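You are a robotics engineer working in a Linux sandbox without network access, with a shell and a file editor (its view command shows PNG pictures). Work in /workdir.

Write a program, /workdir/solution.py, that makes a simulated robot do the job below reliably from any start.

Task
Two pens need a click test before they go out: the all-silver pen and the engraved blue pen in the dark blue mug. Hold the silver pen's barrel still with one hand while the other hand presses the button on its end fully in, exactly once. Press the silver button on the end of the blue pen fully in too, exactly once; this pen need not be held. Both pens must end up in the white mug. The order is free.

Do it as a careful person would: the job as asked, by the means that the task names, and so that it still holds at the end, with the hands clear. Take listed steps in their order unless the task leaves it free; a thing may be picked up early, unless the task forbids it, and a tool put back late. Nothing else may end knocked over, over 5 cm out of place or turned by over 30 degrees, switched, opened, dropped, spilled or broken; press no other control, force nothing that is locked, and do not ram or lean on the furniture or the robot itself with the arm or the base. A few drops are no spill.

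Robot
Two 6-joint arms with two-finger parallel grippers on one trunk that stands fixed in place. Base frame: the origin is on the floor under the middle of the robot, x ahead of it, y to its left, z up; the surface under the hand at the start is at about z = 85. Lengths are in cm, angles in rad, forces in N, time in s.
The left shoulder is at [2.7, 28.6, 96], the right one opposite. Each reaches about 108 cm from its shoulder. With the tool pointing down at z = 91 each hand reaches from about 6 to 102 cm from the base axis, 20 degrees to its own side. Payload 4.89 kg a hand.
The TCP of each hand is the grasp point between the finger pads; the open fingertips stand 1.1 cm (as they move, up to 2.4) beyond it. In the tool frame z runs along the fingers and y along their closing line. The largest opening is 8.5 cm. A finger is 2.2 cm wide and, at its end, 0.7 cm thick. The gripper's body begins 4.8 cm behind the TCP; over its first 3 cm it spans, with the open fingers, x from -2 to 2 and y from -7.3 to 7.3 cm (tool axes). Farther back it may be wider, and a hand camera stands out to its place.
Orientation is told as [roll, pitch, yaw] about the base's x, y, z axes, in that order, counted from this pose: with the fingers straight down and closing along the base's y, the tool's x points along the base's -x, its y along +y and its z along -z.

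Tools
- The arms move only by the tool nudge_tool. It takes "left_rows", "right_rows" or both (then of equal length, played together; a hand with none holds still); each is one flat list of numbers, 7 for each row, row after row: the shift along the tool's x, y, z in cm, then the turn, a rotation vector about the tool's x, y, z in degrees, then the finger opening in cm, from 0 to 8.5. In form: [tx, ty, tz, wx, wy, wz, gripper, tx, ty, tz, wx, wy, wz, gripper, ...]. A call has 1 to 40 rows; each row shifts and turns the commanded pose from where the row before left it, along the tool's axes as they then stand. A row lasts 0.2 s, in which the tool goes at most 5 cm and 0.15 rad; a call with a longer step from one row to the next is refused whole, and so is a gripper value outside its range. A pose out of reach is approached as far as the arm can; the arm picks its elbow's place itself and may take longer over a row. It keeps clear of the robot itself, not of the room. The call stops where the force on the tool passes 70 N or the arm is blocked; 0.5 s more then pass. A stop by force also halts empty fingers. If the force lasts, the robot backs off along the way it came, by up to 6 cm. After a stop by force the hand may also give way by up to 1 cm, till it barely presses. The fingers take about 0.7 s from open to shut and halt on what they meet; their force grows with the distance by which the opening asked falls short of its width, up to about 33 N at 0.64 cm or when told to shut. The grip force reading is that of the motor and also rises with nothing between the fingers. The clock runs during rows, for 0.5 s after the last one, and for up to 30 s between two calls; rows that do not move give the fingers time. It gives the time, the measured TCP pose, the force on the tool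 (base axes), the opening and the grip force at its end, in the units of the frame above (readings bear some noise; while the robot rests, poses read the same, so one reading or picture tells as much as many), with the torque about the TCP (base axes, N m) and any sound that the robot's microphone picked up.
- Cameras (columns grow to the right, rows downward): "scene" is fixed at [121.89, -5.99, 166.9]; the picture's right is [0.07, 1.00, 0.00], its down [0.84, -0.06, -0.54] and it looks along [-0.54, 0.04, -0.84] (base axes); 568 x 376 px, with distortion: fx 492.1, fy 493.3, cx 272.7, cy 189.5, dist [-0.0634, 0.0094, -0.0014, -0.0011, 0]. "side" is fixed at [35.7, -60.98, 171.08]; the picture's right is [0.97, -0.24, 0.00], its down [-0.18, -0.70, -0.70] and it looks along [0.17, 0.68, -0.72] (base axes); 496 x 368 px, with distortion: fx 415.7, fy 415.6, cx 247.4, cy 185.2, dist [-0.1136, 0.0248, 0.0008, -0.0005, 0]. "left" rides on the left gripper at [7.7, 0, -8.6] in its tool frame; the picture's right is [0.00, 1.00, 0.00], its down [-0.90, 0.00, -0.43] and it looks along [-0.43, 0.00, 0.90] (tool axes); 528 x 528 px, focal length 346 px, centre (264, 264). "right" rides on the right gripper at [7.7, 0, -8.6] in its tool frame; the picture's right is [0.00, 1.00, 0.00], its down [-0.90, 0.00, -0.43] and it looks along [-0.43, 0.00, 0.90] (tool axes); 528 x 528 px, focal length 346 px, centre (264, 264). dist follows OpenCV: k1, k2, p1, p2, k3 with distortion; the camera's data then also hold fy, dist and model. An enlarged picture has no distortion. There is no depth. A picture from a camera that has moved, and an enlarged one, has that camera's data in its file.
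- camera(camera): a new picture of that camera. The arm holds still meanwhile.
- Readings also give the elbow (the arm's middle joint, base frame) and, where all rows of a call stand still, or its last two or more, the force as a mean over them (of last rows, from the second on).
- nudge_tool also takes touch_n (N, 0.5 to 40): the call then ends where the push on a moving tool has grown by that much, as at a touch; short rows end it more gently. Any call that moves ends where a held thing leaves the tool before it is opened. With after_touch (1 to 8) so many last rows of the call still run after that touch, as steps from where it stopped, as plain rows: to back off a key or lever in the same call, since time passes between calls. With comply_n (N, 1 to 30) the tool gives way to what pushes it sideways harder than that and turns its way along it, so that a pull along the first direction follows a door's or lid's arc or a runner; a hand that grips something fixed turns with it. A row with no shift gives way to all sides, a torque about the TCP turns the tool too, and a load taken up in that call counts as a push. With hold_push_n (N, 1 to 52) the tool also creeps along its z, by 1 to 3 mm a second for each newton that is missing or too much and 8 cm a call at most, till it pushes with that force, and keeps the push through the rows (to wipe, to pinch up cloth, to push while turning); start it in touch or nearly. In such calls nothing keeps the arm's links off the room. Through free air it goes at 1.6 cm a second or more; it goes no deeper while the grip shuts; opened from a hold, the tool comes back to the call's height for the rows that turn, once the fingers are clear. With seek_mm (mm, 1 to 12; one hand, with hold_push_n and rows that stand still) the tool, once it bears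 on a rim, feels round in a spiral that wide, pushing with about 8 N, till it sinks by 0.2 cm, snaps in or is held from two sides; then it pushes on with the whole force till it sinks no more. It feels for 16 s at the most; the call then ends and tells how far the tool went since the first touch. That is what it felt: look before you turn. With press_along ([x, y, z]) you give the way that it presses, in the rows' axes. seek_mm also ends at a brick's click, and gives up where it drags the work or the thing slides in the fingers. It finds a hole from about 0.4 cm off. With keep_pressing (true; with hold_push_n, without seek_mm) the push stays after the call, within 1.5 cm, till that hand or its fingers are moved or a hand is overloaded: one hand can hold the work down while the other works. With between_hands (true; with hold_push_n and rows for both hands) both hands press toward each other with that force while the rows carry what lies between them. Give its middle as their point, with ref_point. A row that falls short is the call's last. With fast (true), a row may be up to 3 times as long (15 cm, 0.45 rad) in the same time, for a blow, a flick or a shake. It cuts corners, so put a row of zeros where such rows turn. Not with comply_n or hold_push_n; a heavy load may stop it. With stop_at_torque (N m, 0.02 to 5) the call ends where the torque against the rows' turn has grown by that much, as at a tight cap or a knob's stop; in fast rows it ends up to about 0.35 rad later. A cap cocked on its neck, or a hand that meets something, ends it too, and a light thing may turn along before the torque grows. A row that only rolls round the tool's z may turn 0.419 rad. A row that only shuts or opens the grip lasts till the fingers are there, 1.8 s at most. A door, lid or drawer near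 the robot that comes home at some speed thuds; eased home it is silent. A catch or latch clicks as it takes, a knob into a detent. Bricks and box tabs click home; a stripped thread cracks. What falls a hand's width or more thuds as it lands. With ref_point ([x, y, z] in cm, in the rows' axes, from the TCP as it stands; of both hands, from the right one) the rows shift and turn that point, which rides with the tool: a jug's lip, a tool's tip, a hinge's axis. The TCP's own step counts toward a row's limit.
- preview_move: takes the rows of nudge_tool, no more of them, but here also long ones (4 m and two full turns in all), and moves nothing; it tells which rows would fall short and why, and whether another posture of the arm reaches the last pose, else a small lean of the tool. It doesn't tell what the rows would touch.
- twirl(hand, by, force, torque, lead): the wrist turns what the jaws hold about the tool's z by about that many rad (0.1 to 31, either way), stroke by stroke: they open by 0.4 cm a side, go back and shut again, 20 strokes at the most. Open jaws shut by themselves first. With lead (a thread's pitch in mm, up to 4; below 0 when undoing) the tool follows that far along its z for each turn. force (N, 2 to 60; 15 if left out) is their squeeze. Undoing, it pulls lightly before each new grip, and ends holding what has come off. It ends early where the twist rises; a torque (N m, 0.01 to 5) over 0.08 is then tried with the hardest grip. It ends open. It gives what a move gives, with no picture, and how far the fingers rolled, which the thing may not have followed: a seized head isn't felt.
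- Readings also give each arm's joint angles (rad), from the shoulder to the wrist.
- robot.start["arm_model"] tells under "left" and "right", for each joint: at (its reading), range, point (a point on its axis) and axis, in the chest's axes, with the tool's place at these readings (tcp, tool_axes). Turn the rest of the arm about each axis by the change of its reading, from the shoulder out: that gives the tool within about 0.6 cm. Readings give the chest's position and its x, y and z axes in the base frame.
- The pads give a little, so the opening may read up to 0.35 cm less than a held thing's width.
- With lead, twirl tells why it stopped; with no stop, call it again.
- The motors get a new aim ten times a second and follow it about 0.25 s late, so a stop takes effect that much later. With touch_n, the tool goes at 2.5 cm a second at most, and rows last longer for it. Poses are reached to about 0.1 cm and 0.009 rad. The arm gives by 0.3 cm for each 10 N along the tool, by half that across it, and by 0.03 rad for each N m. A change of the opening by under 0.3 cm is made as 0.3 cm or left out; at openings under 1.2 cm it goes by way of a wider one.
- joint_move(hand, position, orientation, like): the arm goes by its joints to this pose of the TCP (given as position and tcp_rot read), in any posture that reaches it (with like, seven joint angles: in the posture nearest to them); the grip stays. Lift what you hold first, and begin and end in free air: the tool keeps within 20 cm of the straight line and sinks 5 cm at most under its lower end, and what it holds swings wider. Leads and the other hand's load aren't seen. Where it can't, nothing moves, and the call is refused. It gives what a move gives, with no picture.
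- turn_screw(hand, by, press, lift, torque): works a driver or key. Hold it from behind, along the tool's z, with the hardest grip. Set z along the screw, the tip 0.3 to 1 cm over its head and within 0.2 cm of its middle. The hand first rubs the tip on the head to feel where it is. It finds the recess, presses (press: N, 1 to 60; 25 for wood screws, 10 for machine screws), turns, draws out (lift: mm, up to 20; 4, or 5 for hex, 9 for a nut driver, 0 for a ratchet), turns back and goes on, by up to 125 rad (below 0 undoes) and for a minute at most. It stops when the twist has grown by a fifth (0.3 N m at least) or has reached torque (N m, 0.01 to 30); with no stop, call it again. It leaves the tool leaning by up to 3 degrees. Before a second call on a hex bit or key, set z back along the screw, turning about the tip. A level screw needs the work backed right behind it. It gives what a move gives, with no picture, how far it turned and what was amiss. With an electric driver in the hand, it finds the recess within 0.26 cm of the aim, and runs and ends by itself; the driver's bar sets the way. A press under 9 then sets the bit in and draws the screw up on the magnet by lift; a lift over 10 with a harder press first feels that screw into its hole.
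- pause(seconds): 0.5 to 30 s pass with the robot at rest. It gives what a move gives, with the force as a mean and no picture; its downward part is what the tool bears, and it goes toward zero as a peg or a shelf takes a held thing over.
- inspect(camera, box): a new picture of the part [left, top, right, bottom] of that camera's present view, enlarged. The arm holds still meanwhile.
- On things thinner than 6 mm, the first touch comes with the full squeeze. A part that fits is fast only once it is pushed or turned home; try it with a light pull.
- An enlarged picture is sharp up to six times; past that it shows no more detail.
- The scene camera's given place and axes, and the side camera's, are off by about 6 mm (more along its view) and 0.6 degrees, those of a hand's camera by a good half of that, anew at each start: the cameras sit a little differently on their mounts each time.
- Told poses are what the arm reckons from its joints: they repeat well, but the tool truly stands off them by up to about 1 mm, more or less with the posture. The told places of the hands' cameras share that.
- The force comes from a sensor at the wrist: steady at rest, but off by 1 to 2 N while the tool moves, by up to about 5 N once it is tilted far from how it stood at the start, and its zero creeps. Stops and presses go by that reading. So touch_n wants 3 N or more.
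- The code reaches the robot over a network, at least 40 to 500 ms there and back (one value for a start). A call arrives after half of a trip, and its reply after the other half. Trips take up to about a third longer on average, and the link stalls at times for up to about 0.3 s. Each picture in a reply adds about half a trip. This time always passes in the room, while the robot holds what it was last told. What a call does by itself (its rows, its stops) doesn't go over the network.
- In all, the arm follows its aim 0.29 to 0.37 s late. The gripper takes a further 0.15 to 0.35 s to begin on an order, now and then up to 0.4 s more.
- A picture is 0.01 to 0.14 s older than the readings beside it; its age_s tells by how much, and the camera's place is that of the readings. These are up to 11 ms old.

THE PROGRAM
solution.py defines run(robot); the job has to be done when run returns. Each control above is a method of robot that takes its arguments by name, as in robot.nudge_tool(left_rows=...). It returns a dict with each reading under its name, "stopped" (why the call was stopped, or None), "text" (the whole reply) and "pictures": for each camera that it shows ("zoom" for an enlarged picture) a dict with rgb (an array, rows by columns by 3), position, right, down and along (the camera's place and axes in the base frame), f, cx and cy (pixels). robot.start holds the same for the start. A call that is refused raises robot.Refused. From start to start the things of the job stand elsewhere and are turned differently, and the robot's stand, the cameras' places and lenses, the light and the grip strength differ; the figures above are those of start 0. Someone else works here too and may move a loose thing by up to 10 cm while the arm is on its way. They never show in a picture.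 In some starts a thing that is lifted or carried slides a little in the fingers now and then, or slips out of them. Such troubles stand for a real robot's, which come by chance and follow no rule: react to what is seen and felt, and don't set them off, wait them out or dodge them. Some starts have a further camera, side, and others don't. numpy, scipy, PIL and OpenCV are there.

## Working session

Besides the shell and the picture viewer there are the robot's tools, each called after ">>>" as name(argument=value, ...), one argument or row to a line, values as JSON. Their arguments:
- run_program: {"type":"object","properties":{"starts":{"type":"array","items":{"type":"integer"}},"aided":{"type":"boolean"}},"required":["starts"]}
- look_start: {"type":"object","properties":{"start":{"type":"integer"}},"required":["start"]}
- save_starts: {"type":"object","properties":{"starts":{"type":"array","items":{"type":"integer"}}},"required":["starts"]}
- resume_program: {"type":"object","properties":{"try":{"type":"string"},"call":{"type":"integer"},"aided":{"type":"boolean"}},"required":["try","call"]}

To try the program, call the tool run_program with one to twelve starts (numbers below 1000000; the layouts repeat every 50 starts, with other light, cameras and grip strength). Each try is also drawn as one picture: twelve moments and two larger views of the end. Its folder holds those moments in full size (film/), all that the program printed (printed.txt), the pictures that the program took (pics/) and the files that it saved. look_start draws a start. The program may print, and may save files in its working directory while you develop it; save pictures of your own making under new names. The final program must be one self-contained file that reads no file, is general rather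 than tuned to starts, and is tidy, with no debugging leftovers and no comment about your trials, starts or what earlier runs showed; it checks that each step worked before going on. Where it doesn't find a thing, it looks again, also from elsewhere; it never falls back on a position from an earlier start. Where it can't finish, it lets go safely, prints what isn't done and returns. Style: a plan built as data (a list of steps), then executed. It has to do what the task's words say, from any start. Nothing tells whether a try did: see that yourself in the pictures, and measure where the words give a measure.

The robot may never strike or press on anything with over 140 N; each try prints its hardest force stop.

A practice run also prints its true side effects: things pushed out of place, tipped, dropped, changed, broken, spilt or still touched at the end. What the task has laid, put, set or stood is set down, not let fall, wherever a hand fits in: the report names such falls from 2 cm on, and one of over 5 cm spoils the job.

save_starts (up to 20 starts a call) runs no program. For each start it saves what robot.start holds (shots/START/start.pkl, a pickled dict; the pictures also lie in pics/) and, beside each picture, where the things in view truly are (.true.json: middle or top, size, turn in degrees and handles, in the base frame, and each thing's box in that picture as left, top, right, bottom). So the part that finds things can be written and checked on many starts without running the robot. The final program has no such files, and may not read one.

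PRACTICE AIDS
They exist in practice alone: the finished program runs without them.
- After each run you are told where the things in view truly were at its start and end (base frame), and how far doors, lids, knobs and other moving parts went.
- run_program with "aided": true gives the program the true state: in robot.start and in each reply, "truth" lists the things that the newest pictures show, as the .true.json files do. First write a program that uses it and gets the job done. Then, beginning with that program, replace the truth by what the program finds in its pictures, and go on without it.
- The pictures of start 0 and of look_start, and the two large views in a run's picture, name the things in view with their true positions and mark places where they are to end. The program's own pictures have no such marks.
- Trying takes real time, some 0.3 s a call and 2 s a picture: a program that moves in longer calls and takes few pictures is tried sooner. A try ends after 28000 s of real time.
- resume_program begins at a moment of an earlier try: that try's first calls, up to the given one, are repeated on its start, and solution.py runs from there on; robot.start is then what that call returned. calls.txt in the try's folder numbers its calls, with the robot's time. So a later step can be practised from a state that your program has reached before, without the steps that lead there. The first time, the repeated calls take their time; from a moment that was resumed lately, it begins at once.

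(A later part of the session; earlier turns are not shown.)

>>> run_program(
  starts=[5019,6002,6055,6108,6161,6214,6267,6323,6376,6429,6482,6537],
)

```text
start 5019: the program ran to its end; ended at 414 s after 162 calls; force stops 0; side effects: none; picture: runs/028_start5019/film.png
truly, at the start (base frame, cm): blank ballpoint pen middle [73.7, -8.2, 85.7], turned 90.0 degrees; pen button middle [66.8, -8.1, 85.5], slid to -0.0 (shut 0.0, open 0.5); mug middle [39.2, -19.2, 89.7], turned -156.0 degrees; engraved ballpoint pen middle [85.1, 9.3, 91.1], turned 31.0 degrees; narrow hinged door middle [52.9, -44.9, 132.1], turned to 125.0 degrees (shut 0.0, open 127.0); blank ballpoint pen middle [59.9, 40.4, 86.2], turned 90.0 degrees; blank ballpoint pen middle [59.9, 43.5, 86.2], turned -90.0 degrees; side hatch middle [84.9, 24.3, 133.6], slid to 28.9 (shut 0.0, open 28.9)
truly, at the end (base frame, cm): blank ballpoint pen middle [40.1, -18.9, 91.1], turned -159.0 degrees; pen button middle [36.9, -16.6, 96.7], slid to -0.0 (shut 0.0, open 0.5); mug middle [39.2, -19.2, 89.7], turned -156.0 degrees; pen button middle [42.3, -14.3, 96.7], slid to -0.0 (shut 0.0, open 0.5); engraved ballpoint pen middle [40.4, -17.9, 91.1], turned 110.0 degrees; narrow hinged door middle [52.9, -44.9, 132.1], turned to 125.0 degrees (shut 0.0, open 127.0)
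truly, parts that move: pen button slides from 0 (shut) to 5 (open) mm: -0 at the start, -0 to 5 on the way, -0 at the end; narrow hinged door turns from 0 (shut) to 127 (open) degrees: 125 at the start, 125 to 125 on the way, 125 at the end; side hatch slides from 0 (shut) to 289 (open) mm: 289 at the start, 289 to 289 on the way, 289 at the end; start button slides from 0 (shut) to 5 (open) mm: -0 at the start, -0 to -0 on the way, -0 at the end; reset button slides from 0 (shut) to 5 (open) mm: -0 at the start, -0 to -0 on the way, -0 at the end
Both pens stand in the white mug; 2 clicks were heard.

start 6002: the program ran to its end; ended at 468 s after 160 calls; force stops 0; side effects: none; picture: runs/028_start6002/film.png
truly, at the start (base frame, cm): blank ballpoint pen middle [83.7, -13.2, 85.7], turned 90.0 degrees; mug middle [42.6, -28.2, 89.7], turned -16.0 degrees; engraved ballpoint pen middle [95.1, 4.3, 91.1], turned 31.0 degrees; narrow hinged door middle [62.9, -49.9, 132.1], turned to 125.0 degrees (shut 0.0, open 127.0)
truly, at the end (base frame, cm): blank ballpoint pen middle [39.7, -25.9, 91.8], turned 59.0 degrees; pen button middle [40.8, -23.6, 98.1], slid to -0.0 (shut 0.0, open 0.5); mug middle [42.6, -28.2, 89.7], turned -16.0 degrees; pen button middle [41.4, -23.4, 96.6], slid to -0.0 (shut 0.0, open 0.5); engraved ballpoint pen middle [41.0, -27.5, 91.1], turned 81.0 degrees; narrow hinged door middle [62.9, -49.9, 132.1], turned to 125.0 degrees (shut 0.0, open 127.0)
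truly, parts that move: narrow hinged door turns from 0 (shut) to 127 (open) degrees: 125 at the start, 125 to 125 on the way, 125 at the end; side hatch slides from 0 (shut) to 289 (open) mm: 289 at the start, 289 to 289 on the way, 289 at the end; pen button slides from 0 (shut) to 5 (open) mm: -0 at the start, -0 to 5 on the way, -0 at the end; start button slides from 0 (shut) to 5 (open) mm: -0 at the start, -0 to -0 on the way, -0 at the end
Both pens stand in the white mug; 2 clicks were heard.

start 6055: the program ran to its end; ended at 385 s after 153 calls; force stops 0; side effects: none; picture: runs/028_start6055/film.png
truly, at the start (base frame, cm): blank ballpoint pen middle [83.7, -18.2, 85.7], turned 90.0 degrees; pen button middle [76.8, -18.1, 85.5], slid to -0.0 (shut 0.0, open 0.5); mug middle [55.5, -8.1, 89.7], turned 87.0 degrees; pen button middle [97.1, -3.5, 97.0], slid to -0.0 (shut 0.0, open 0.5); engraved ballpoint pen middle [95.1, -0.7, 91.1], turned 31.0 degrees; narrow hinged door middle [62.9, -54.9, 132.1], turned to 125.0 degrees (shut 0.0, open 127.0); blank ballpoint pen middle [69.9, 30.4, 86.2], turned 90.0 degrees; blank ballpoint pen middle [69.9, 33.5, 86.2], turned -90.0 degrees; pen tray middle [70.5, 35.0, 85.5], turned -90.0 degrees; blank ballpoint pen middle [69.9, 36.4, 86.2], turned 90.0 degrees; emergency stop middle [89.3, 35.5, 102.7], slid to 0.0 (shut 0.0, open 0.8); aluminium name plate middle [83.5, 24.5, 85.1], turned -2.0 degrees
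truly, at the end (base frame, cm): blank ballpoint pen middle [55.1, -9.1, 91.2], turned 60.0 degrees; pen button middle [58.2, -6.5, 96.7], slid to -0.0 (shut 0.0, open 0.5); mug middle [55.5, -8.1, 89.7], turned 87.0 degrees; pen button middle [58.9, -7.2, 96.6], slid to -0.0 (shut 0.0, open 0.5); engraved ballpoint pen middle [56.0, -9.9, 90.9], turned 141.0 degrees; narrow hinged door middle [62.9, -54.9, 132.1], turned to 125.0 degrees (shut 0.0, open 127.0)
truly, parts that move: pen button slides from 0 (shut) to 5 (open) mm: -0 at the start, -0 to 5 on the way, -0 at the end; narrow hinged door turns from 0 (shut) to 127 (open) degrees: 125 at the start, 125 to 125 on the way, 125 at the end; emergency stop slides from 0 (shut) to 8 (open) mm: 0 at the start, 0 to 0 on the way, 0 at the end; side hatch slides from 0 (shut) to 289 (open) mm: 289 at the start, 289 to 289 on the way, 289 at the end; start button slides from 0 (shut) to 5 (open) mm: -0 at the start, -0 to -0 on the way, -0 at the end
Both pens stand in the white mug; 2 clicks were heard.

start 6108: the program ran to its end; ended at 402 s after 157 calls; force stops 0; side effects: none; picture: runs/028_start6108/film.png
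truly, at the start (base frame, cm): blank ballpoint pen middle [83.7, -13.2, 85.7], turned 90.0 degrees; pen button middle [76.8, -13.1, 85.5], slid to -0.0 (shut 0.0, open 0.5); mug middle [52.0, -9.2, 89.7], turned -103.0 degrees; pen button middle [97.1, 1.5, 97.0], slid to -0.0 (shut 0.0, open 0.5); engraved ballpoint pen middle [95.1, 4.3, 91.1], turned 31.0 degrees; narrow hinged door middle [62.9, -49.9, 132.1], turned to 125.0 degrees (shut 0.0, open 127.0); blank ballpoint pen middle [69.9, 35.4, 86.2], turned 90.0 degrees; blank ballpoint pen middle [69.9, 38.5, 86.2], turned -90.0 degrees; pen tray middle [70.5, 40.0, 85.5], turned -90.0 degrees; blank ballpoint pen middle [69.9, 41.4, 86.2], turned 90.0 degrees
truly, at the end (base frame, cm): blank ballpoint pen middle [53.5, -7.2, 91.1], turned 3.0 degrees; pen button middle [54.5, -3.6, 96.8], slid to -0.0 (shut 0.0, open 0.5); mug middle [52.0, -9.2, 89.7], turned -103.0 degrees; pen button middle [53.6, -3.2, 96.6], slid to -0.0 (shut 0.0, open 0.5); engraved ballpoint pen middle [51.9, -6.9, 91.1], turned 76.0 degrees; narrow hinged door middle [62.9, -49.9, 132.1], turned to 125.0 degrees (shut 0.0, open 127.0)
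truly, parts that move: pen button slides from 0 (shut) to 5 (open) mm: -0 at the start, -0 to 5 on the way, -0 at the end; narrow hinged door turns from 0 (shut) to 127 (open) degrees: 125 at the start, 125 to 125 on the way, 125 at the end; side hatch slides from 0 (shut) to 289 (open) mm: 289 at the start, 289 to 289 on the way, 289 at the end; start button slides from 0 (shut) to 5 (open) mm: -0 at the start, -0 to -0 on the way, -0 at the end
Both pens stand in the white mug; 2 clicks were heard.

start 6161: the program ran to its end; ended at 395 s after 153 calls; force stops 0; side effects: none; picture: runs/028_start6161/film.png
truly, at the start (base frame, cm): blank ballpoint pen middle [83.7, -18.2, 85.7], turned 90.0 degrees; pen button middle [76.8, -18.1, 85.5], slid to -0.0 (shut 0.0, open 0.5); mug middle [41.9, -20.3, 89.7], turned -97.0 degrees; engraved ballpoint pen middle [95.1, -0.7, 91.1], turned 31.0 degrees; narrow hinged door middle [62.9, -54.9, 132.1], turned to 125.0 degrees (shut 0.0, open 127.0); blank ballpoint pen middle [69.9, 30.4, 86.2], turned 90.0 degrees; blank ballpoint pen middle [69.9, 33.5, 86.2], turned -90.0 degrees; pen tray middle [70.5, 35.0, 85.5], turned -90.0 degrees; blank ballpoint pen middle [69.9, 36.4, 86.2], turned 90.0 degrees
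truly, at the end (base frame, cm): blank ballpoint pen middle [44.1, -18.0, 91.7], turned 68.0 degrees; pen button middle [44.9, -15.4, 98.0], slid to -0.0 (shut 0.0, open 0.5); mug middle [41.9, -20.3, 89.7], turned -97.0 degrees; pen button middle [44.4, -14.8, 96.6], slid to -0.0 (shut 0.0, open 0.5); engraved ballpoint pen middle [42.2, -18.2, 91.1], turned 88.0 degrees; narrow hinged door middle [62.9, -54.9, 132.1], turned to 125.0 degrees (shut 0.0, open 127.0)
truly, parts that move: pen button slides from 0 (shut) to 5 (open) mm: -0 at the start, -0 to 5 on the way, -0 at the end; narrow hinged door turns from 0 (shut) to 127 (open) degrees: 125 at the start, 125 to 125 on the way, 125 at the end; side hatch slides from 0 (shut) to 289 (open) mm: 289 at the start, 289 to 289 on the way, 289 at the end; start button slides from 0 (shut) to 5 (open) mm: -0 at the start, -0 to -0 on the way, -0 at the end; program dial turns from -50 (shut) to 50 (open) degrees: 0 at the start, 0 to 0 on the way, 0 at the end
Both pens stand in the white mug; 2 clicks were heard.

start 6214: the program ran to its end; ended at 415 s after 162 calls; force stops 0; side effects: none; picture: runs/028_start6214/film.png
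truly, at the start (base frame, cm): blank ballpoint pen middle [83.7, -13.2, 85.7], turned 90.0 degrees; pen button middle [76.8, -13.1, 85.5], slid to -0.0 (shut 0.0, open 0.5); mug middle [58.1, -19.3, 89.7], turned -134.0 degrees; engraved ballpoint pen middle [95.1, 4.3, 91.1], turned 31.0 degrees; narrow hinged door middle [62.9, -49.9, 132.1], turned to 125.0 degrees (shut 0.0, open 127.0)
truly, at the end (base frame, cm): blank ballpoint pen middle [58.3, -18.9, 91.3], turned -112.0 degrees; pen button middle [59.7, -22.4, 97.0], slid to -0.0 (shut 0.0, open 0.5); mug middle [58.1, -19.3, 89.7], turned -134.0 degrees; pen button middle [63.5, -16.4, 96.6], slid to -0.0 (shut 0.0, open 0.5); engraved ballpoint pen middle [60.0, -18.2, 90.9], turned 121.0 degrees; narrow hinged door middle [62.9, -49.9, 132.1], turned to 125.0 degrees (shut 0.0, open 127.0)
truly, parts that move: pen button slides from 0 (shut) to 5 (open) mm: -0 at the start, -0 to 5 on the way, -0 at the end; narrow hinged door turns from 0 (shut) to 127 (open) degrees: 125 at the start, 125 to 125 on the way, 125 at the end; side hatch slides from 0 (shut) to 289 (open) mm: 289 at the start, 289 to 289 on the way, 289 at the end; emergency stop slides from 0 (shut) to 8 (open) mm: 0 at the start, 0 to 0 on the way, 0 at the end; start button slides from 0 (shut) to 5 (open) mm: -0 at the start, -0 to -0 on the way, -0 at the end
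Both pens stand in the white mug; 2 clicks were heard.

start 6267: the program ran to its end; ended at 400 s after 158 calls; force stops 0; side effects: none; picture: runs/028_start6267/film.png
truly, at the start (base frame, cm): blank ballpoint pen middle [83.7, -13.2, 85.7], turned 90.0 degrees; pen button middle [76.8, -13.1, 85.5], slid to -0.0 (shut 0.0, open 0.5); mug middle [46.3, -0.7, 89.7], turned 21.0 degrees; pen button middle [97.1, 1.5, 97.0], slid to -0.0 (shut 0.0, open 0.5); engraved ballpoint pen middle [95.1, 4.3, 91.1], turned 31.0 degrees; narrow hinged door middle [62.9, -49.9, 132.1], turned to 125.0 degrees (shut 0.0, open 127.0); blank ballpoint pen middle [69.9, 35.4, 86.2], turned 90.0 degrees; blank ballpoint pen middle [69.9, 38.5, 86.2], turned -90.0 degrees; pen tray middle [70.5, 40.0, 85.5], turned -90.0 degrees; blank ballpoint pen middle [69.9, 41.4, 86.2], turned 90.0 degrees; side hatch middle [94.9, 19.3, 133.6], slid to 28.9 (shut 0.0, open 28.9)
truly, at the end (base frame, cm): blank ballpoint pen middle [43.4, -1.5, 91.0], turned 20.0 degrees; pen button middle [41.7, 2.0, 96.8], slid to -0.0 (shut 0.0, open 0.5); mug middle [46.3, -0.7, 89.7], turned 21.0 degrees; pen button middle [46.4, 2.8, 96.9], slid to -0.0 (shut 0.0, open 0.5); engraved ballpoint pen middle [44.3, -0.5, 91.2], turned 111.0 degrees; narrow hinged door middle [62.9, -49.9, 132.1], turned to 125.0 degrees (shut 0.0, open 127.0)
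truly, parts that move: pen button slides from 0 (shut) to 5 (open) mm: -0 at the start, -0 to 5 on the way, -0 at the end; narrow hinged door turns from 0 (shut) to 127 (open) degrees: 125 at the start, 125 to 125 on the way, 125 at the end; side hatch slides from 0 (shut) to 289 (open) mm: 289 at the start, 289 to 289 on the way, 289 at the end; start button slides from 0 (shut) to 5 (open) mm: -0 at the start, -0 to -0 on the way, -0 at the end
Both pens stand in the white mug; 2 clicks were heard.

start 6323: the program ran to its end; ended at 403 s after 157 calls; force stops 0; side effects: none; picture: runs/028_start6323/film.png
truly, at the start (base frame, cm): blank ballpoint pen middle [88.7, -18.2, 85.7], turned 90.0 degrees; mug middle [55.4, -25.2, 89.7], turned -3.0 degrees; pen button middle [102.1, -3.5, 97.0], slid to -0.0 (shut 0.0, open 0.5); engraved ballpoint pen middle [100.1, -0.7, 91.1], turned 31.0 degrees; narrow hinged door middle [67.9, -54.9, 132.1], turned to 125.0 degrees (shut 0.0, open 127.0)
truly, at the end (base frame, cm): blank ballpoint pen middle [53.1, -25.5, 91.0], turned -86.0 degrees; pen button middle [49.3, -25.7, 96.7], slid to -0.0 (shut 0.0, open 0.5); mug middle [55.4, -25.2, 89.7], turned -3.0 degrees; pen button middle [56.6, -21.8, 96.6], slid to -0.0 (shut 0.0, open 0.5); engraved ballpoint pen middle [53.5, -24.6, 91.1], turned 48.0 degrees; narrow hinged door middle [67.9, -54.9, 132.1], turned to 125.0 degrees (shut 0.0, open 127.0)
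truly, parts that move: pen button slides from 0 (shut) to 5 (open) mm: -0 at the start, -0 to 5 on the way, -0 at the end; narrow hinged door turns from 0 (shut) to 127 (open) degrees: 125 at the start, 125 to 125 on the way, 125 at the end; side hatch slides from 0 (shut) to 289 (open) mm: 289 at the start, 289 to 289 on the way, 289 at the end; start button slides from 0 (shut) to 5 (open) mm: -0 at the start, -0 to -0 on the way, -0 at the end; reset button slides from 0 (shut) to 5 (open) mm: -0 at the start, -0 to -0 on the way, -0 at the end
Both pens stand in the white mug; 2 clicks were heard.

start 6376: the program ran to its end; ended at 484 s after 162 calls; force stops 0; side effects: none; picture: runs/028_start6376/film.png
truly, at the start (base frame, cm): blank ballpoint pen middle [88.7, -23.1, 85.7], turned 90.0 degrees; mug middle [44.4, -40.5, 89.7], turned 83.0 degrees; engraved ballpoint pen middle [100.1, -5.7, 91.1], turned 31.0 degrees; narrow hinged door middle [67.9, -59.9, 132.1], turned to 125.0 degrees (shut 0.0, open 127.0)
truly, at the end (base frame, cm): blank ballpoint pen middle [46.3, -41.9, 91.7], turned 42.0 degrees; pen button middle [47.2, -39.4, 98.1], slid to -0.0 (shut 0.0, open 0.5); mug middle [44.4, -40.5, 89.7], turned 83.0 degrees; pen button middle [46.6, -38.6, 96.6], slid to -0.0 (shut 0.0, open 0.5); engraved ballpoint pen middle [44.2, -41.7, 91.0], turned 135.0 degrees
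truly, parts that move: narrow hinged door turns from 0 (shut) to 127 (open) degrees: 125 at the start, 125 to 125 on the way, 125 at the end; side hatch slides from 0 (shut) to 289 (open) mm: 289 at the start, 289 to 289 on the way, 289 at the end; pen button slides from 0 (shut) to 5 (open) mm: -0 at the start, -0 to 5 on the way, -0 at the end; start button slides from 0 (shut) to 5 (open) mm: -0 at the start, -0 to -0 on the way, -0 at the end
Both pens stand in the white mug; 2 clicks were heard.

start 6429: the program ran to its end; ended at 378 s after 153 calls; force stops 0; side effects: none; picture: runs/028_start6429/film.png
truly, at the start (base frame, cm): blank ballpoint pen middle [88.7, -13.2, 85.7], turned 90.0 degrees; mug middle [64.3, -14.8, 89.7], turned 118.0 degrees; engraved ballpoint pen middle [100.1, 4.3, 91.1], turned 31.0 degrees; narrow hinged door middle [67.9, -49.9, 132.1], turned to 125.0 degrees (shut 0.0, open 127.0)
truly, at the end (base frame, cm): blank ballpoint pen middle [65.0, -15.3, 91.2], turned 53.0 degrees; pen button middle [68.5, -13.7, 96.8], slid to -0.0 (shut 0.0, open 0.5); mug middle [64.3, -14.8, 89.7], turned 118.0 degrees; pen button middle [69.0, -14.5, 96.6], slid to -0.0 (shut 0.0, open 0.5); engraved ballpoint pen middle [65.7, -16.4, 90.9], turned 136.0 degrees; narrow hinged door middle [67.9, -49.9, 132.1], turned to 125.0 degrees (shut 0.0, open 127.0)
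truly, parts that move: narrow hinged door turns from 0 (shut) to 127 (open) degrees: 125 at the start, 125 to 125 on the way, 125 at the end; side hatch slides from 0 (shut) to 289 (open) mm: 289 at the start, 289 to 289 on the way, 289 at the end; pen button slides from 0 (shut) to 5 (open) mm: -0 at the start, -0 to 5 on the way, -0 at the end; start button slides from 0 (shut) to 5 (open) mm: -0 at the start, -0 to -0 on the way, -0 at the end
Both pens stand in the white mug; 2 clicks were heard.

start 6482: the program ran to its end; ended at 377 s after 156 calls; force stops 0; side effects: none; picture: runs/028_start6482/film.png
truly, at the start (base frame, cm): blank ballpoint pen middle [83.7, -18.1, 85.7], turned 90.0 degrees; pen button middle [76.8, -18.1, 85.5], slid to -0.0 (shut 0.0, open 0.5); mug middle [41.4, -22.3, 89.7], turned 24.0 degrees; engraved ballpoint pen middle [95.1, -0.7, 91.1], turned 31.0 degrees; narrow hinged door middle [62.9, -54.9, 132.1], turned to 125.0 degrees (shut 0.0, open 127.0)
truly, at the end (base frame, cm): blank ballpoint pen middle [38.8, -22.5, 91.1], turned 37.0 degrees; pen button middle [39.4, -18.6, 96.7], slid to -0.0 (shut 0.0, open 0.5); mug middle [41.4, -22.3, 89.7], turned 24.0 degrees; pen button middle [40.5, -18.6, 96.7], slid to -0.0 (shut 0.0, open 0.5); engraved ballpoint pen middle [40.6, -22.7, 91.1], turned 107.0 degrees; narrow hinged door middle [62.9, -54.9, 132.1], turned to 125.0 degrees (shut 0.0, open 127.0)
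truly, parts that move: pen button slides from 0 (shut) to 5 (open) mm: -0 at the start, -0 to 5 on the way, -0 at the end; narrow hinged door turns from 0 (shut) to 127 (open) degrees: 125 at the start, 125 to 125 on the way, 125 at the end; side hatch slides from 0 (shut) to 289 (open) mm: 289 at the start, 289 to 289 on the way, 289 at the end
Both pens stand in the white mug; 2 clicks were heard.

start 6537: the program ran to its end; ended at 431 s after 153 calls; force stops 0; side effects: none; picture: runs/028_start6537/film.png
truly, at the start (base frame, cm): blank ballpoint pen middle [88.7, -13.2, 85.7], turned 90.0 degrees; mug middle [61.4, -23.2, 89.7], turned -93.0 degrees; engraved ballpoint pen middle [100.1, 4.3, 91.1], turned 31.0 degrees; narrow hinged door middle [67.9, -49.9, 132.1], turned to 125.0 degrees (shut 0.0, open 127.0)
truly, at the end (base frame, cm): blank ballpoint pen middle [63.0, -22.4, 91.3], turned 95.0 degrees; pen button middle [65.5, -19.6, 97.1], slid to -0.0 (shut 0.0, open 0.5); mug middle [61.4, -23.2, 89.7], turned -93.0 degrees; pen button middle [65.1, -18.8, 96.6], slid to -0.0 (shut 0.0, open 0.5); engraved ballpoint pen middle [61.8, -20.9, 90.9], turned 139.0 degrees; narrow hinged door middle [67.9, -49.9, 132.1], turned to 125.0 degrees (shut 0.0, open 127.0)
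truly, parts that move: narrow hinged door turns from 0 (shut) to 127 (open) degrees: 125 at the start, 125 to 125 on the way, 125 at the end; side hatch slides from 0 (shut) to 289 (open) mm: 289 at the start, 289 to 289 on the way, 289 at the end; pen button slides from 0 (shut) to 5 (open) mm: -0 at the start, -0 to 5 on the way, -0 at the end; start button slides from 0 (shut) to 5 (open) mm: -0 at the start, -0 to -0 on the way, -0 at the end
Both pens stand in the white mug; 2 clicks were heard.
```

>>> run_program(
  starts=[40,41,42,43,44,45,46,47,48,49],
)

```text
start 40: the program ran to its end; ended at 399 s after 156 calls; force stops 0; side effects: none; picture: runs/029_start40/film.png
truly, at the start (base frame, cm): blank ballpoint pen middle [83.7, -18.1, 85.7], turned 90.0 degrees; mug middle [58.9, -28.8, 89.7], turned -71.0 degrees; engraved ballpoint pen middle [95.1, -0.7, 91.1], turned 31.0 degrees; narrow hinged door middle [62.9, -54.9, 132.1], turned to 125.0 degrees (shut 0.0, open 127.0)
truly, at the end (base frame, cm): blank ballpoint pen middle [58.9, -27.3, 91.1], turned 28.0 degrees; pen button middle [61.8, -24.4, 96.6], slid to -0.0 (shut 0.0, open 0.5); mug middle [58.9, -28.8, 89.7], turned -71.0 degrees; pen button middle [61.1, -23.7, 96.7], slid to -0.0 (shut 0.0, open 0.5); engraved ballpoint pen middle [58.2, -26.5, 91.1], turned 65.0 degrees; narrow hinged door middle [62.9, -54.9, 132.1], turned to 125.0 degrees (shut 0.0, open 127.0)
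truly, parts that move: narrow hinged door turns from 0 (shut) to 127 (open) degrees: 125 at the start, 125 to 125 on the way, 125 at the end; side hatch slides from 0 (shut) to 289 (open) mm: 289 at the start, 289 to 289 on the way, 289 at the end; pen button slides from 0 (shut) to 5 (open) mm: -0 at the start, -0 to 5 on the way, -0 at the end; emergency stop slides from 0 (shut) to 8 (open) mm: 0 at the start, 0 to 0 on the way, 0 at the end; start button slides from 0 (shut) to 5 (open) mm: -0 at the start, -0 to -0 on the way, -0 at the end
Both pens stand in the white mug; 2 clicks were heard.

start 41: the program ran to its end; ended at 388 s after 161 calls; force stops 0; side effects: none; picture: runs/029_start41/film.png
truly, at the start (base frame, cm): blank ballpoint pen middle [83.7, -8.2, 85.7], turned 90.0 degrees; mug middle [43.8, -11.9, 89.7], turned -50.0 degrees; engraved ballpoint pen middle [95.1, 9.3, 91.1], turned 31.0 degrees; narrow hinged door middle [62.9, -44.9, 132.1], turned to 125.0 degrees (shut 0.0, open 127.0)
truly, at the end (base frame, cm): blank ballpoint pen middle [41.9, -10.9, 91.0], turned -91.0 degrees; pen button middle [38.2, -9.9, 96.7], slid to -0.0 (shut 0.0, open 0.5); mug middle [43.8, -11.9, 89.7], turned -50.0 degrees; pen button middle [45.6, -7.3, 96.6], slid to -0.0 (shut 0.0, open 0.5); engraved ballpoint pen middle [42.7, -10.1, 91.1], turned 99.0 degrees; narrow hinged door middle [62.9, -44.9, 132.1], turned to 125.0 degrees (shut 0.0, open 127.0)
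truly, parts that move: narrow hinged door turns from 0 (shut) to 127 (open) degrees: 125 at the start, 125 to 125 on the way, 125 at the end; side hatch slides from 0 (shut) to 289 (open) mm: 289 at the start, 289 to 289 on the way, 289 at the end; pen button slides from 0 (shut) to 5 (open) mm: -0 at the start, -0 to 5 on the way, -0 at the end; start button slides from 0 (shut) to 5 (open) mm: -0 at the start, -0 to -0 on the way, -0 at the end
Both pens stand in the white mug; 2 clicks were heard.

start 42: the program ran to its end; ended at 396 s after 154 calls; force stops 0; side effects: none; picture: runs/029_start42/film.png
truly, at the start (base frame, cm): blank ballpoint pen middle [83.7, -18.1, 85.7], turned 90.0 degrees; pen button middle [76.8, -18.1, 85.5], slid to -0.0 (shut 0.0, open 0.5); mug middle [57.8, -5.9, 89.7], turned 72.0 degrees; pen button middle [97.1, -3.4, 97.0], slid to -0.0 (shut 0.0, open 0.5); engraved ballpoint pen middle [95.1, -0.7, 91.1], turned 31.0 degrees; narrow hinged door middle [62.9, -54.9, 132.1], turned to 125.0 degrees (shut 0.0, open 127.0); blank ballpoint pen middle [69.9, 30.4, 86.2], turned 90.0 degrees; blank ballpoint pen middle [69.9, 33.6, 86.2], turned -90.0 degrees; pen tray middle [70.5, 35.0, 85.5], turned -90.0 degrees; blank ballpoint pen middle [69.9, 36.4, 86.2], turned 90.0 degrees; emergency stop middle [89.3, 35.6, 102.7], slid to 0.0 (shut 0.0, open 0.8); aluminium name plate middle [83.5, 24.5, 85.1], turned -2.0 degrees
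truly, at the end (base frame, cm): blank ballpoint pen middle [58.2, -8.1, 91.2], turned 66.0 degrees; pen button middle [60.8, -5.1, 96.8], slid to -0.0 (shut 0.0, open 0.5); mug middle [57.8, -5.9, 89.7], turned 72.0 degrees; pen button middle [60.1, -4.3, 96.6], slid to -0.0 (shut 0.0, open 0.5); engraved ballpoint pen middle [57.3, -7.2, 91.1], turned 96.0 degrees; narrow hinged door middle [62.9, -54.9, 132.1], turned to 125.0 degrees (shut 0.0, open 127.0)
truly, parts that move: pen button slides from 0 (shut) to 5 (open) mm: -0 at the start, -0 to 5 on the way, -0 at the end; narrow hinged door turns from 0 (shut) to 127 (open) degrees: 125 at the start, 125 to 125 on the way, 125 at the end; emergency stop slides from 0 (shut) to 8 (open) mm: 0 at the start, 0 to 0 on the way, 0 at the end; side hatch slides from 0 (shut) to 289 (open) mm: 289 at the start, 289 to 289 on the way, 289 at the end; start button slides from 0 (shut) to 5 (open) mm: -0 at the start, -0 to -0 on the way, -0 at the end
Both pens stand in the white mug; 2 clicks were heard.

start 43: the program ran to its end; ended at 401 s after 152 calls; force stops 0; side effects: none; picture: runs/029_start43/film.png
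truly, at the start (base frame, cm): blank ballpoint pen middle [83.7, -23.1, 85.7], turned 90.0 degrees; mug middle [42.4, -30.9, 89.7], turned 21.0 degrees; pen button middle [97.1, -8.4, 97.0], slid to -0.0 (shut 0.0, open 0.5); engraved ballpoint pen middle [95.1, -5.7, 91.1], turned 31.0 degrees; narrow hinged door middle [62.9, -59.9, 132.1], turned to 125.0 degrees (shut 0.0, open 127.0); blank ballpoint pen middle [69.9, 25.4, 86.2], turned 90.0 degrees
truly, at the end (base frame, cm): blank ballpoint pen middle [42.1, -31.2, 91.3], turned 43.0 degrees; pen button middle [42.5, -27.5, 97.1], slid to -0.0 (shut 0.0, open 0.5); mug middle [42.4, -30.9, 89.7], turned 21.0 degrees; pen button middle [41.7, -27.2, 96.6], slid to -0.0 (shut 0.0, open 0.5); engraved ballpoint pen middle [40.5, -31.2, 91.1], turned 83.0 degrees; narrow hinged door middle [62.9, -59.9, 132.1], turned to 125.0 degrees (shut 0.0, open 127.0)
truly, parts that move: pen button slides from 0 (shut) to 5 (open) mm: -0 at the start, -0 to 5 on the way, -0 at the end; narrow hinged door turns from 0 (shut) to 127 (open) degrees: 125 at the start, 125 to 125 on the way, 125 at the end; side hatch slides from 0 (shut) to 289 (open) mm: 289 at the start, 289 to 289 on the way, 289 at the end; start button slides from 0 (shut) to 5 (open) mm: -0 at the start, -0 to -0 on the way, -0 at the end
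Both pens stand in the white mug; 2 clicks were heard.

start 44: the program ran to its end; ended at 443 s after 164 calls; force stops 0; side effects: none; picture: runs/029_start44/film.png
truly, at the start (base frame, cm): blank ballpoint pen middle [88.7, -18.1, 85.7], turned 90.0 degrees; mug middle [63.6, -19.6, 89.7], turned 146.0 degrees; engraved ballpoint pen middle [100.1, -0.7, 91.1], turned 31.0 degrees; narrow hinged door middle [67.9, -54.9, 132.1], turned to 125.0 degrees (shut 0.0, open 127.0)
truly, at the end (base frame, cm): blank ballpoint pen middle [64.4, -21.5, 91.1], turned 154.0 degrees; pen button middle [65.9, -24.6, 97.0], slid to -0.0 (shut 0.0, open 0.5); mug middle [63.6, -19.6, 89.7], turned 146.0 degrees; pen button middle [68.5, -17.8, 96.6], slid to -0.0 (shut 0.0, open 0.5); engraved ballpoint pen middle [65.5, -20.6, 91.1], turned 73.0 degrees; narrow hinged door middle [67.9, -54.9, 132.1], turned to 125.0 degrees (shut 0.0, open 127.0)
truly, parts that move: narrow hinged door turns from 0 (shut) to 127 (open) degrees: 125 at the start, 125 to 125 on the way, 125 at the end; side hatch slides from 0 (shut) to 289 (open) mm: 289 at the start, 289 to 289 on the way, 289 at the end; pen button slides from 0 (shut) to 5 (open) mm: -0 at the start, -0 to 5 on the way, -0 at the end; start button slides from 0 (shut) to 5 (open) mm: -0 at the start, -0 to -0 on the way, -0 at the end
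Both pens stand in the white mug; 2 clicks were heard.

start 45: the program ran to its end; ended at 393 s after 154 calls; force stops 0; side effects: none; picture: runs/029_start45/film.png
truly, at the start (base frame, cm): blank ballpoint pen middle [78.7, -18.1, 85.7], turned 90.0 degrees; mug middle [45.7, -20.1, 89.7], turned -35.0 degrees; engraved ballpoint pen middle [90.1, -0.7, 91.1], turned 31.0 degrees; narrow hinged door middle [57.9, -54.9, 132.1], turned to 125.0 degrees (shut 0.0, open 127.0)
truly, at the end (base frame, cm): blank ballpoint pen middle [46.0, -19.3, 91.5], turned 105.0 degrees; pen button middle [46.2, -16.0, 97.5], slid to -0.0 (shut 0.0, open 0.5); mug middle [45.7, -20.1, 89.7], turned -35.0 degrees; pen button middle [46.4, -15.3, 96.6], slid to -0.0 (shut 0.0, open 0.5); engraved ballpoint pen middle [44.4, -18.6, 91.0], turned 160.0 degrees; narrow hinged door middle [57.9, -54.9, 132.1], turned to 125.0 degrees (shut 0.0, open 127.0)
truly, parts that move: narrow hinged door turns from 0 (shut) to 127 (open) degrees: 125 at the start, 125 to 125 on the way, 125 at the end; side hatch slides from 0 (shut) to 289 (open) mm: 289 at the start, 289 to 289 on the way, 289 at the end; pen button slides from 0 (shut) to 5 (open) mm: -0 at the start, -0 to 5 on the way, -0 at the end; start button slides from 0 (shut) to 5 (open) mm: -0 at the start, -0 to -0 on the way, -0 at the end
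Both pens stand in the white mug; 2 clicks were heard.

start 46: the program ran to its end; ended at 401 s after 153 calls; force stops 0; side effects: none; picture: runs/029_start46/film.png
truly, at the start (base frame, cm): blank ballpoint pen middle [83.7, -18.1, 85.7], turned 90.0 degrees; mug middle [54.6, -13.1, 89.7], turned -93.0 degrees; pen button middle [97.1, -3.4, 97.0], slid to -0.0 (shut 0.0, open 0.5); engraved ballpoint pen middle [95.1, -0.7, 91.1], turned 31.0 degrees; narrow hinged door middle [62.9, -54.9, 132.1], turned to 125.0 degrees (shut 0.0, open 127.0)
truly, at the end (base frame, cm): blank ballpoint pen middle [54.2, -10.2, 91.2], turned 8.0 degrees; pen button middle [57.2, -7.7, 96.8], slid to -0.0 (shut 0.0, open 0.5); mug middle [54.6, -13.1, 89.7], turned -93.0 degrees; pen button middle [57.9, -8.3, 96.6], slid to -0.0 (shut 0.0, open 0.5); engraved ballpoint pen middle [55.4, -11.5, 91.1], turned 68.0 degrees; narrow hinged door middle [62.9, -54.9, 132.1], turned to 125.0 degrees (shut 0.0, open 127.0)
truly, parts that move: pen button slides from 0 (shut) to 5 (open) mm: -0 at the start, -0 to 5 on the way, -0 at the end; narrow hinged door turns from 0 (shut) to 127 (open) degrees: 125 at the start, 125 to 125 on the way, 125 at the end; side hatch slides from 0 (shut) to 289 (open) mm: 289 at the start, 289 to 289 on the way, 289 at the end; start button slides from 0 (shut) to 5 (open) mm: -0 at the start, -0 to -0 on the way, -0 at the end
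Both pens stand in the white mug; 2 clicks were heard.

start 47: the program ran to its end; ended at 421 s after 159 calls; force stops 0; side effects: none; picture: runs/029_start47/film.png
truly, at the start (base frame, cm): blank ballpoint pen middle [88.7, -23.1, 85.7], turned 90.0 degrees; mug middle [48.8, -39.1, 89.7], turned 160.0 degrees; engraved ballpoint pen middle [100.1, -5.7, 91.1], turned 31.0 degrees; narrow hinged door middle [67.9, -59.9, 132.1], turned to 125.0 degrees (shut 0.0, open 127.0)
truly, at the end (base frame, cm): blank ballpoint pen middle [51.4, -40.4, 91.2], turned -10.0 degrees; pen button middle [54.7, -38.4, 96.9], slid to -0.0 (shut 0.0, open 0.5); mug middle [48.8, -39.1, 89.7], turned 160.0 degrees; pen button middle [54.3, -37.5, 96.6], slid to -0.0 (shut 0.0, open 0.5); engraved ballpoint pen middle [50.7, -39.2, 91.1], turned 81.0 degrees
truly, parts that move: narrow hinged door turns from 0 (shut) to 127 (open) degrees: 125 at the start, 125 to 125 on the way, 125 at the end; side hatch slides from 0 (shut) to 289 (open) mm: 289 at the start, 289 to 289 on the way, 289 at the end; pen button slides from 0 (shut) to 5 (open) mm: -0 at the start, -0 to 5 on the way, -0 at the end; start button slides from 0 (shut) to 5 (open) mm: -0 at the start, -0 to -0 on the way, -0 at the end
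Both pens stand in the white mug; 2 clicks were heard.

start 48: the program ran to its end; ended at 381 s after 153 calls; force stops 0; side effects: none; picture: runs/029_start48/film.png
truly, at the start (base frame, cm): blank ballpoint pen middle [83.7, -18.1, 85.7], turned 90.0 degrees; mug middle [58.7, -9.8, 89.7], turned 37.0 degrees; engraved ballpoint pen middle [95.1, -0.7, 91.1], turned 31.0 degrees; narrow hinged door middle [62.9, -54.9, 132.1], turned to 125.0 degrees (shut 0.0, open 127.0)
truly, at the end (base frame, cm): blank ballpoint pen middle [58.6, -11.5, 91.3], turned 41.0 degrees; pen button middle [61.0, -8.6, 97.0], slid to -0.0 (shut 0.0, open 0.5); mug middle [58.7, -9.8, 89.7], turned 37.0 degrees; pen button middle [60.4, -7.9, 96.6], slid to -0.0 (shut 0.0, open 0.5); engraved ballpoint pen middle [57.6, -10.6, 90.9], turned 152.0 degrees; narrow hinged door middle [62.9, -54.9, 132.1], turned to 125.0 degrees (shut 0.0, open 127.0)
truly, parts that move: narrow hinged door turns from 0 (shut) to 127 (open) degrees: 125 at the start, 125 to 125 on the way, 125 at the end; side hatch slides from 0 (shut) to 289 (open) mm: 289 at the start, 289 to 289 on the way, 289 at the end; pen button slides from 0 (shut) to 5 (open) mm: -0 at the start, -0 to 5 on the way, -0 at the end; start button slides from 0 (shut) to 5 (open) mm: -0 at the start, -0 to -0 on the way, -0 at the end
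Both pens stand in the white mug; 2 clicks were heard.

start 49: the program ran to its end; ended at 420 s after 155 calls; force stops 0; side effects: none; picture: runs/029_start49/film.png
truly, at the start (base frame, cm): blank ballpoint pen middle [83.7, -13.2, 85.7], turned 90.0 degrees; pen button middle [76.8, -13.1, 85.5], slid to -0.0 (shut 0.0, open 0.5); mug middle [40.9, -27.4, 89.7], turned 164.0 degrees; pen button middle [97.1, 1.5, 97.0], slid to -0.0 (shut 0.0, open 0.5); engraved ballpoint pen middle [95.1, 4.3, 91.1], turned 31.0 degrees; narrow hinged door middle [62.9, -49.9, 132.1], turned to 125.0 degrees (shut 0.0, open 127.0); blank ballpoint pen middle [69.9, 35.4, 86.2], turned 90.0 degrees; blank ballpoint pen middle [69.9, 38.5, 86.2], turned -90.0 degrees; pen tray middle [70.5, 40.0, 85.5], turned -90.0 degrees; blank ballpoint pen middle [69.9, 41.4, 86.2], turned 90.0 degrees; emergency stop middle [89.3, 40.5, 102.7], slid to 0.0 (shut 0.0, open 0.8)
truly, at the end (base frame, cm): blank ballpoint pen middle [43.2, -27.7, 91.1], turned 49.0 degrees; pen button middle [43.7, -23.7, 96.7], slid to -0.0 (shut 0.0, open 0.5); mug middle [40.9, -27.4, 89.7], turned 164.0 degrees; pen button middle [42.7, -23.5, 96.6], slid to -0.0 (shut 0.0, open 0.5); engraved ballpoint pen middle [42.0, -27.5, 91.1], turned 40.0 degrees; narrow hinged door middle [62.9, -49.9, 132.1], turned to 125.0 degrees (shut 0.0, open 127.0)
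truly, parts that move: pen button slides from 0 (shut) to 5 (open) mm: -0 at the start, -0 to 5 on the way, -0 at the end; narrow hinged door turns from 0 (shut) to 127 (open) degrees: 125 at the start, 125 to 125 on the way, 125 at the end; emergency stop slides from 0 (shut) to 8 (open) mm: 0 at the start, 0 to 0 on the way, 0 at the end; side hatch slides from 0 (shut) to 289 (open) mm: 289 at the start, 289 to 289 on the way, 289 at the end
Both pens stand in the white mug; 2 clicks were heard.
```

```bash
cd /workdir/runs && ls 029_start40/film | tr '\n' ' '; grep -h -i "truth\|slid" 026_start*/log.txt 2>/dev/null | head -12; grep -n "def TRUTH" -A18 ../dev/dbg.py; python - <<'E'
import cv2,glob,numpy as np
ims=[]
for s in range(40,50):
    f=sorted(glob.glob(f'/workdir/runs/029_start{s}/pics/*_zoom.png'))[-2]
    im=cv2.resize(cv2.imread(f),(280,280),interpolation=cv2.INTER_AREA);cv2.putText(im,str(s),(5,22),0,.8,(0,255,255),2);ims.append(im)
cv2.imwrite('/workdir/v/f.png',np.vstack([np.hstack(ims[:5]),np.hstack(ims[5:])]))
E
```

```text
00_0s.png 01_29s.png 02_53s.png 03_72s.png 04_96s.png 05_117s.png 06_156s.png 07_191s.png 08_233s.png 09_276s.png 10_346s.png 11_399s.png    TRUTH blue centre err [0.37, 0.18, -0.06] button err [0.1, 0.02, -0.03] along 0.012 tilt err 0.850
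   TRUTH buttons [([86.9, 6.9, 96.4], 0.5), ([86.9, 6.9, 96.4], 0.5)]
   TRUTH blue centre err [0.36, 0.08, 0.02] button err [0.09, -0.02, -0.02] along -0.017 tilt err 0.891
slid [-0.09, 0.05, -0.33] [0.0, -0.02, 0.02]
   TRUTH blue centre err [-0.1, 0.24, -0.11] button err [0.05, -0.01, -0.03] along 0.025 tilt err 0.599
   TRUTH blue centre err [-0.04, 0.18, -0.09] button err [0.03, -0.09, -0.08] along 0.097 tilt err 0.717
   TRUTH blue centre err [-0.22, 0.12, -0.01] button err [0.03, -0.0, -0.03] along 0.020 tilt err 0.124
   TRUTH silver centre err [-0.05, -0.05, -0.2] button err [-0.0, -0.13, 0.0] along -0.004 tilt err 0.111
   TRUTH silver centre err [-0.03, 0.09, -0.2] button err [0.02, 0.02, 0.0] along 0.022 tilt err 0.258
slid [-0.05, -0.01, -0.02] [0.0, -0.03, -0.01]
   TRUTH silver centre err [-0.16, -0.07, -0.09] button err [0.03, -0.06, -0.01] along 0.067 tilt err 2.136
   TRUTH buttons [([45.5, 3.0, 105.5], 0.5), ([33.9, 7.4, 96.5], -0.0), ([45.5, 3.0, 105.5], 0.5), ([33.9, 7.4, 96.5], -0.0)]
41:def TRUTH(job,kind,pen):
42-    rb=job.rig.robot
43-    if not rb.start.get('truth'): return
44-    T=[]
45-    for c in('right','left'):
46-        T+=rb.camera(camera=c).get('truth') or []
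47-    if _calls and _calls[-1]['truth'] is None and pen is not None: _calls[-1].update(truth=T,kind=kind);pickle.dump(_calls,open('calls.pkl','wb'))
48-    name={'blue':'engraved ballpoint pen','silver':'blank ballpoint pen'}[kind]
49-    B=[t for t in T if t['name']=='pen button']
50-    if pen is None: print('   TRUTH buttons',[(t['centre'],t['now']) for t in B]);return
51-    P=[t for t in T if t['name']==name]
52-    if P:
53-        t=min(P,key=lambda t:np.linalg.norm(t['centre']-pen.at(7.4)));print('   TRUTH',kind,'centre err',fmt(pen.at(7.4)-t['centre']),end=' ')
54-    if B:
55-        t=min(B,key=lambda t:np.linalg.norm(t['centre']-pen.end))
56-        if np.linalg.norm(t['centre']-pen.end)<4:
57-            w=unit(t['axis']);e=pen.at(.55)-t['centre'];print('button err',fmt(e),'along',fmt(e@w),'tilt err',fmt(np.degrees(np.arccos(min(1,w@pen.way)))),end='')
58-    print()
59-_T=Trouble.__init__;_k=[0];_job=[None]
```

View /workdir/v/f.png

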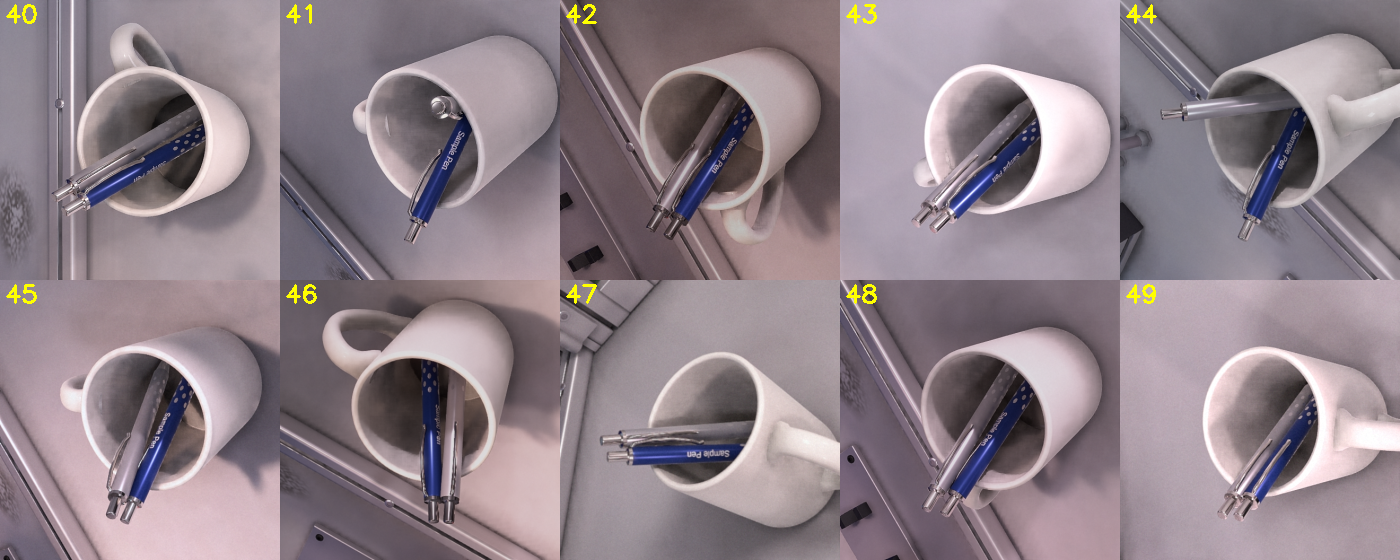

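View /workdir/runs/029_start44/film.png

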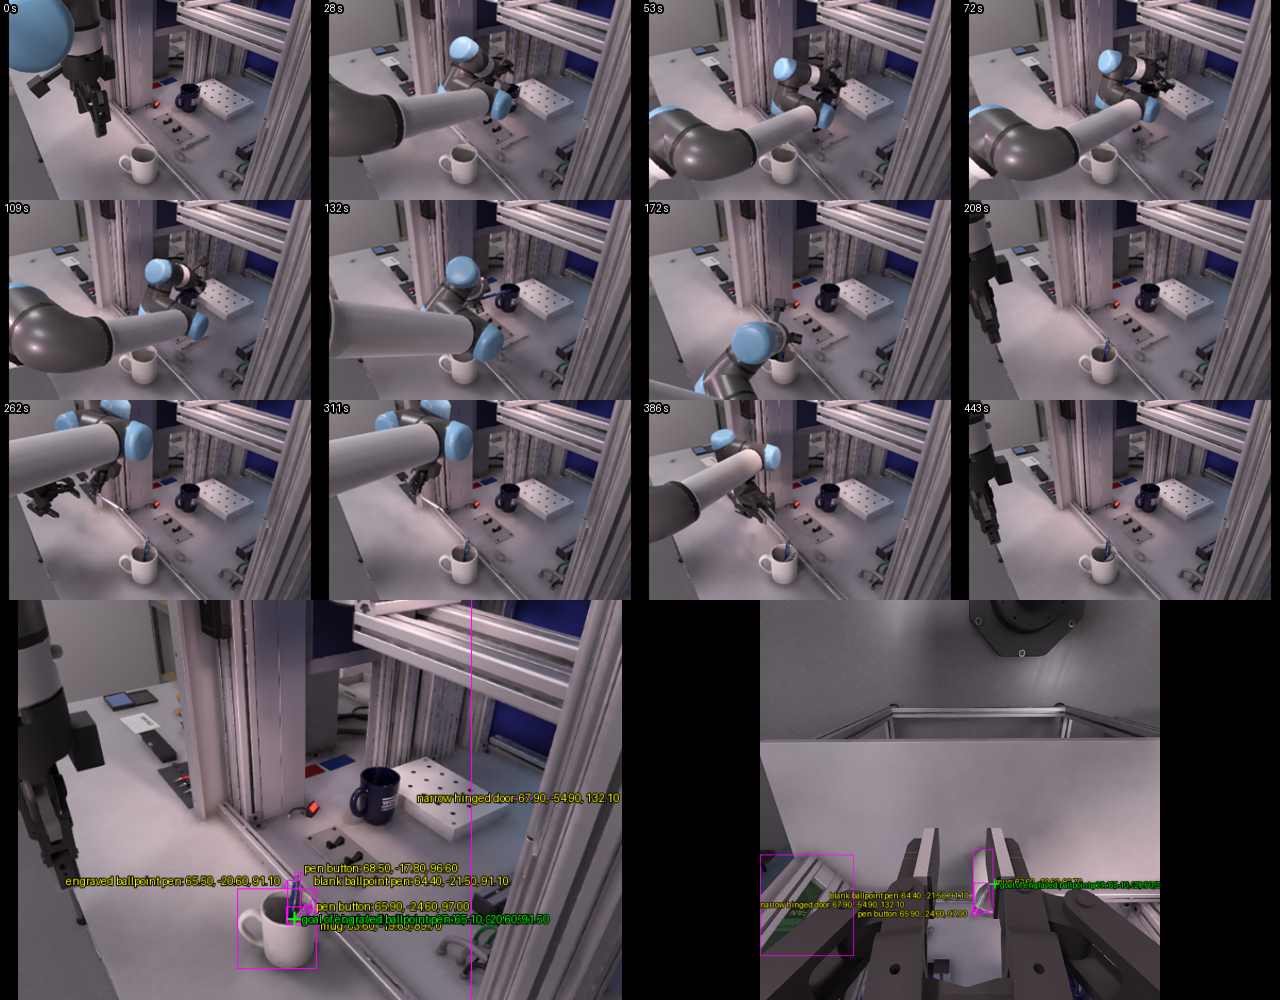

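```bash
cd /workdir && cmp solution.py runs/029_start49/solution.py && echo same; grep -nE "open\(|pickle|truth|NOTE|LOG\(|imwrite|imread|import os" solution.py; python -m pyflakes solution.py 2>/dev/null; cat runs/029_start4*/printed.txt | sort | uniq -c
```

```text
same
     10 Both pens stand in the white mug; 2 clicks were heard.
```

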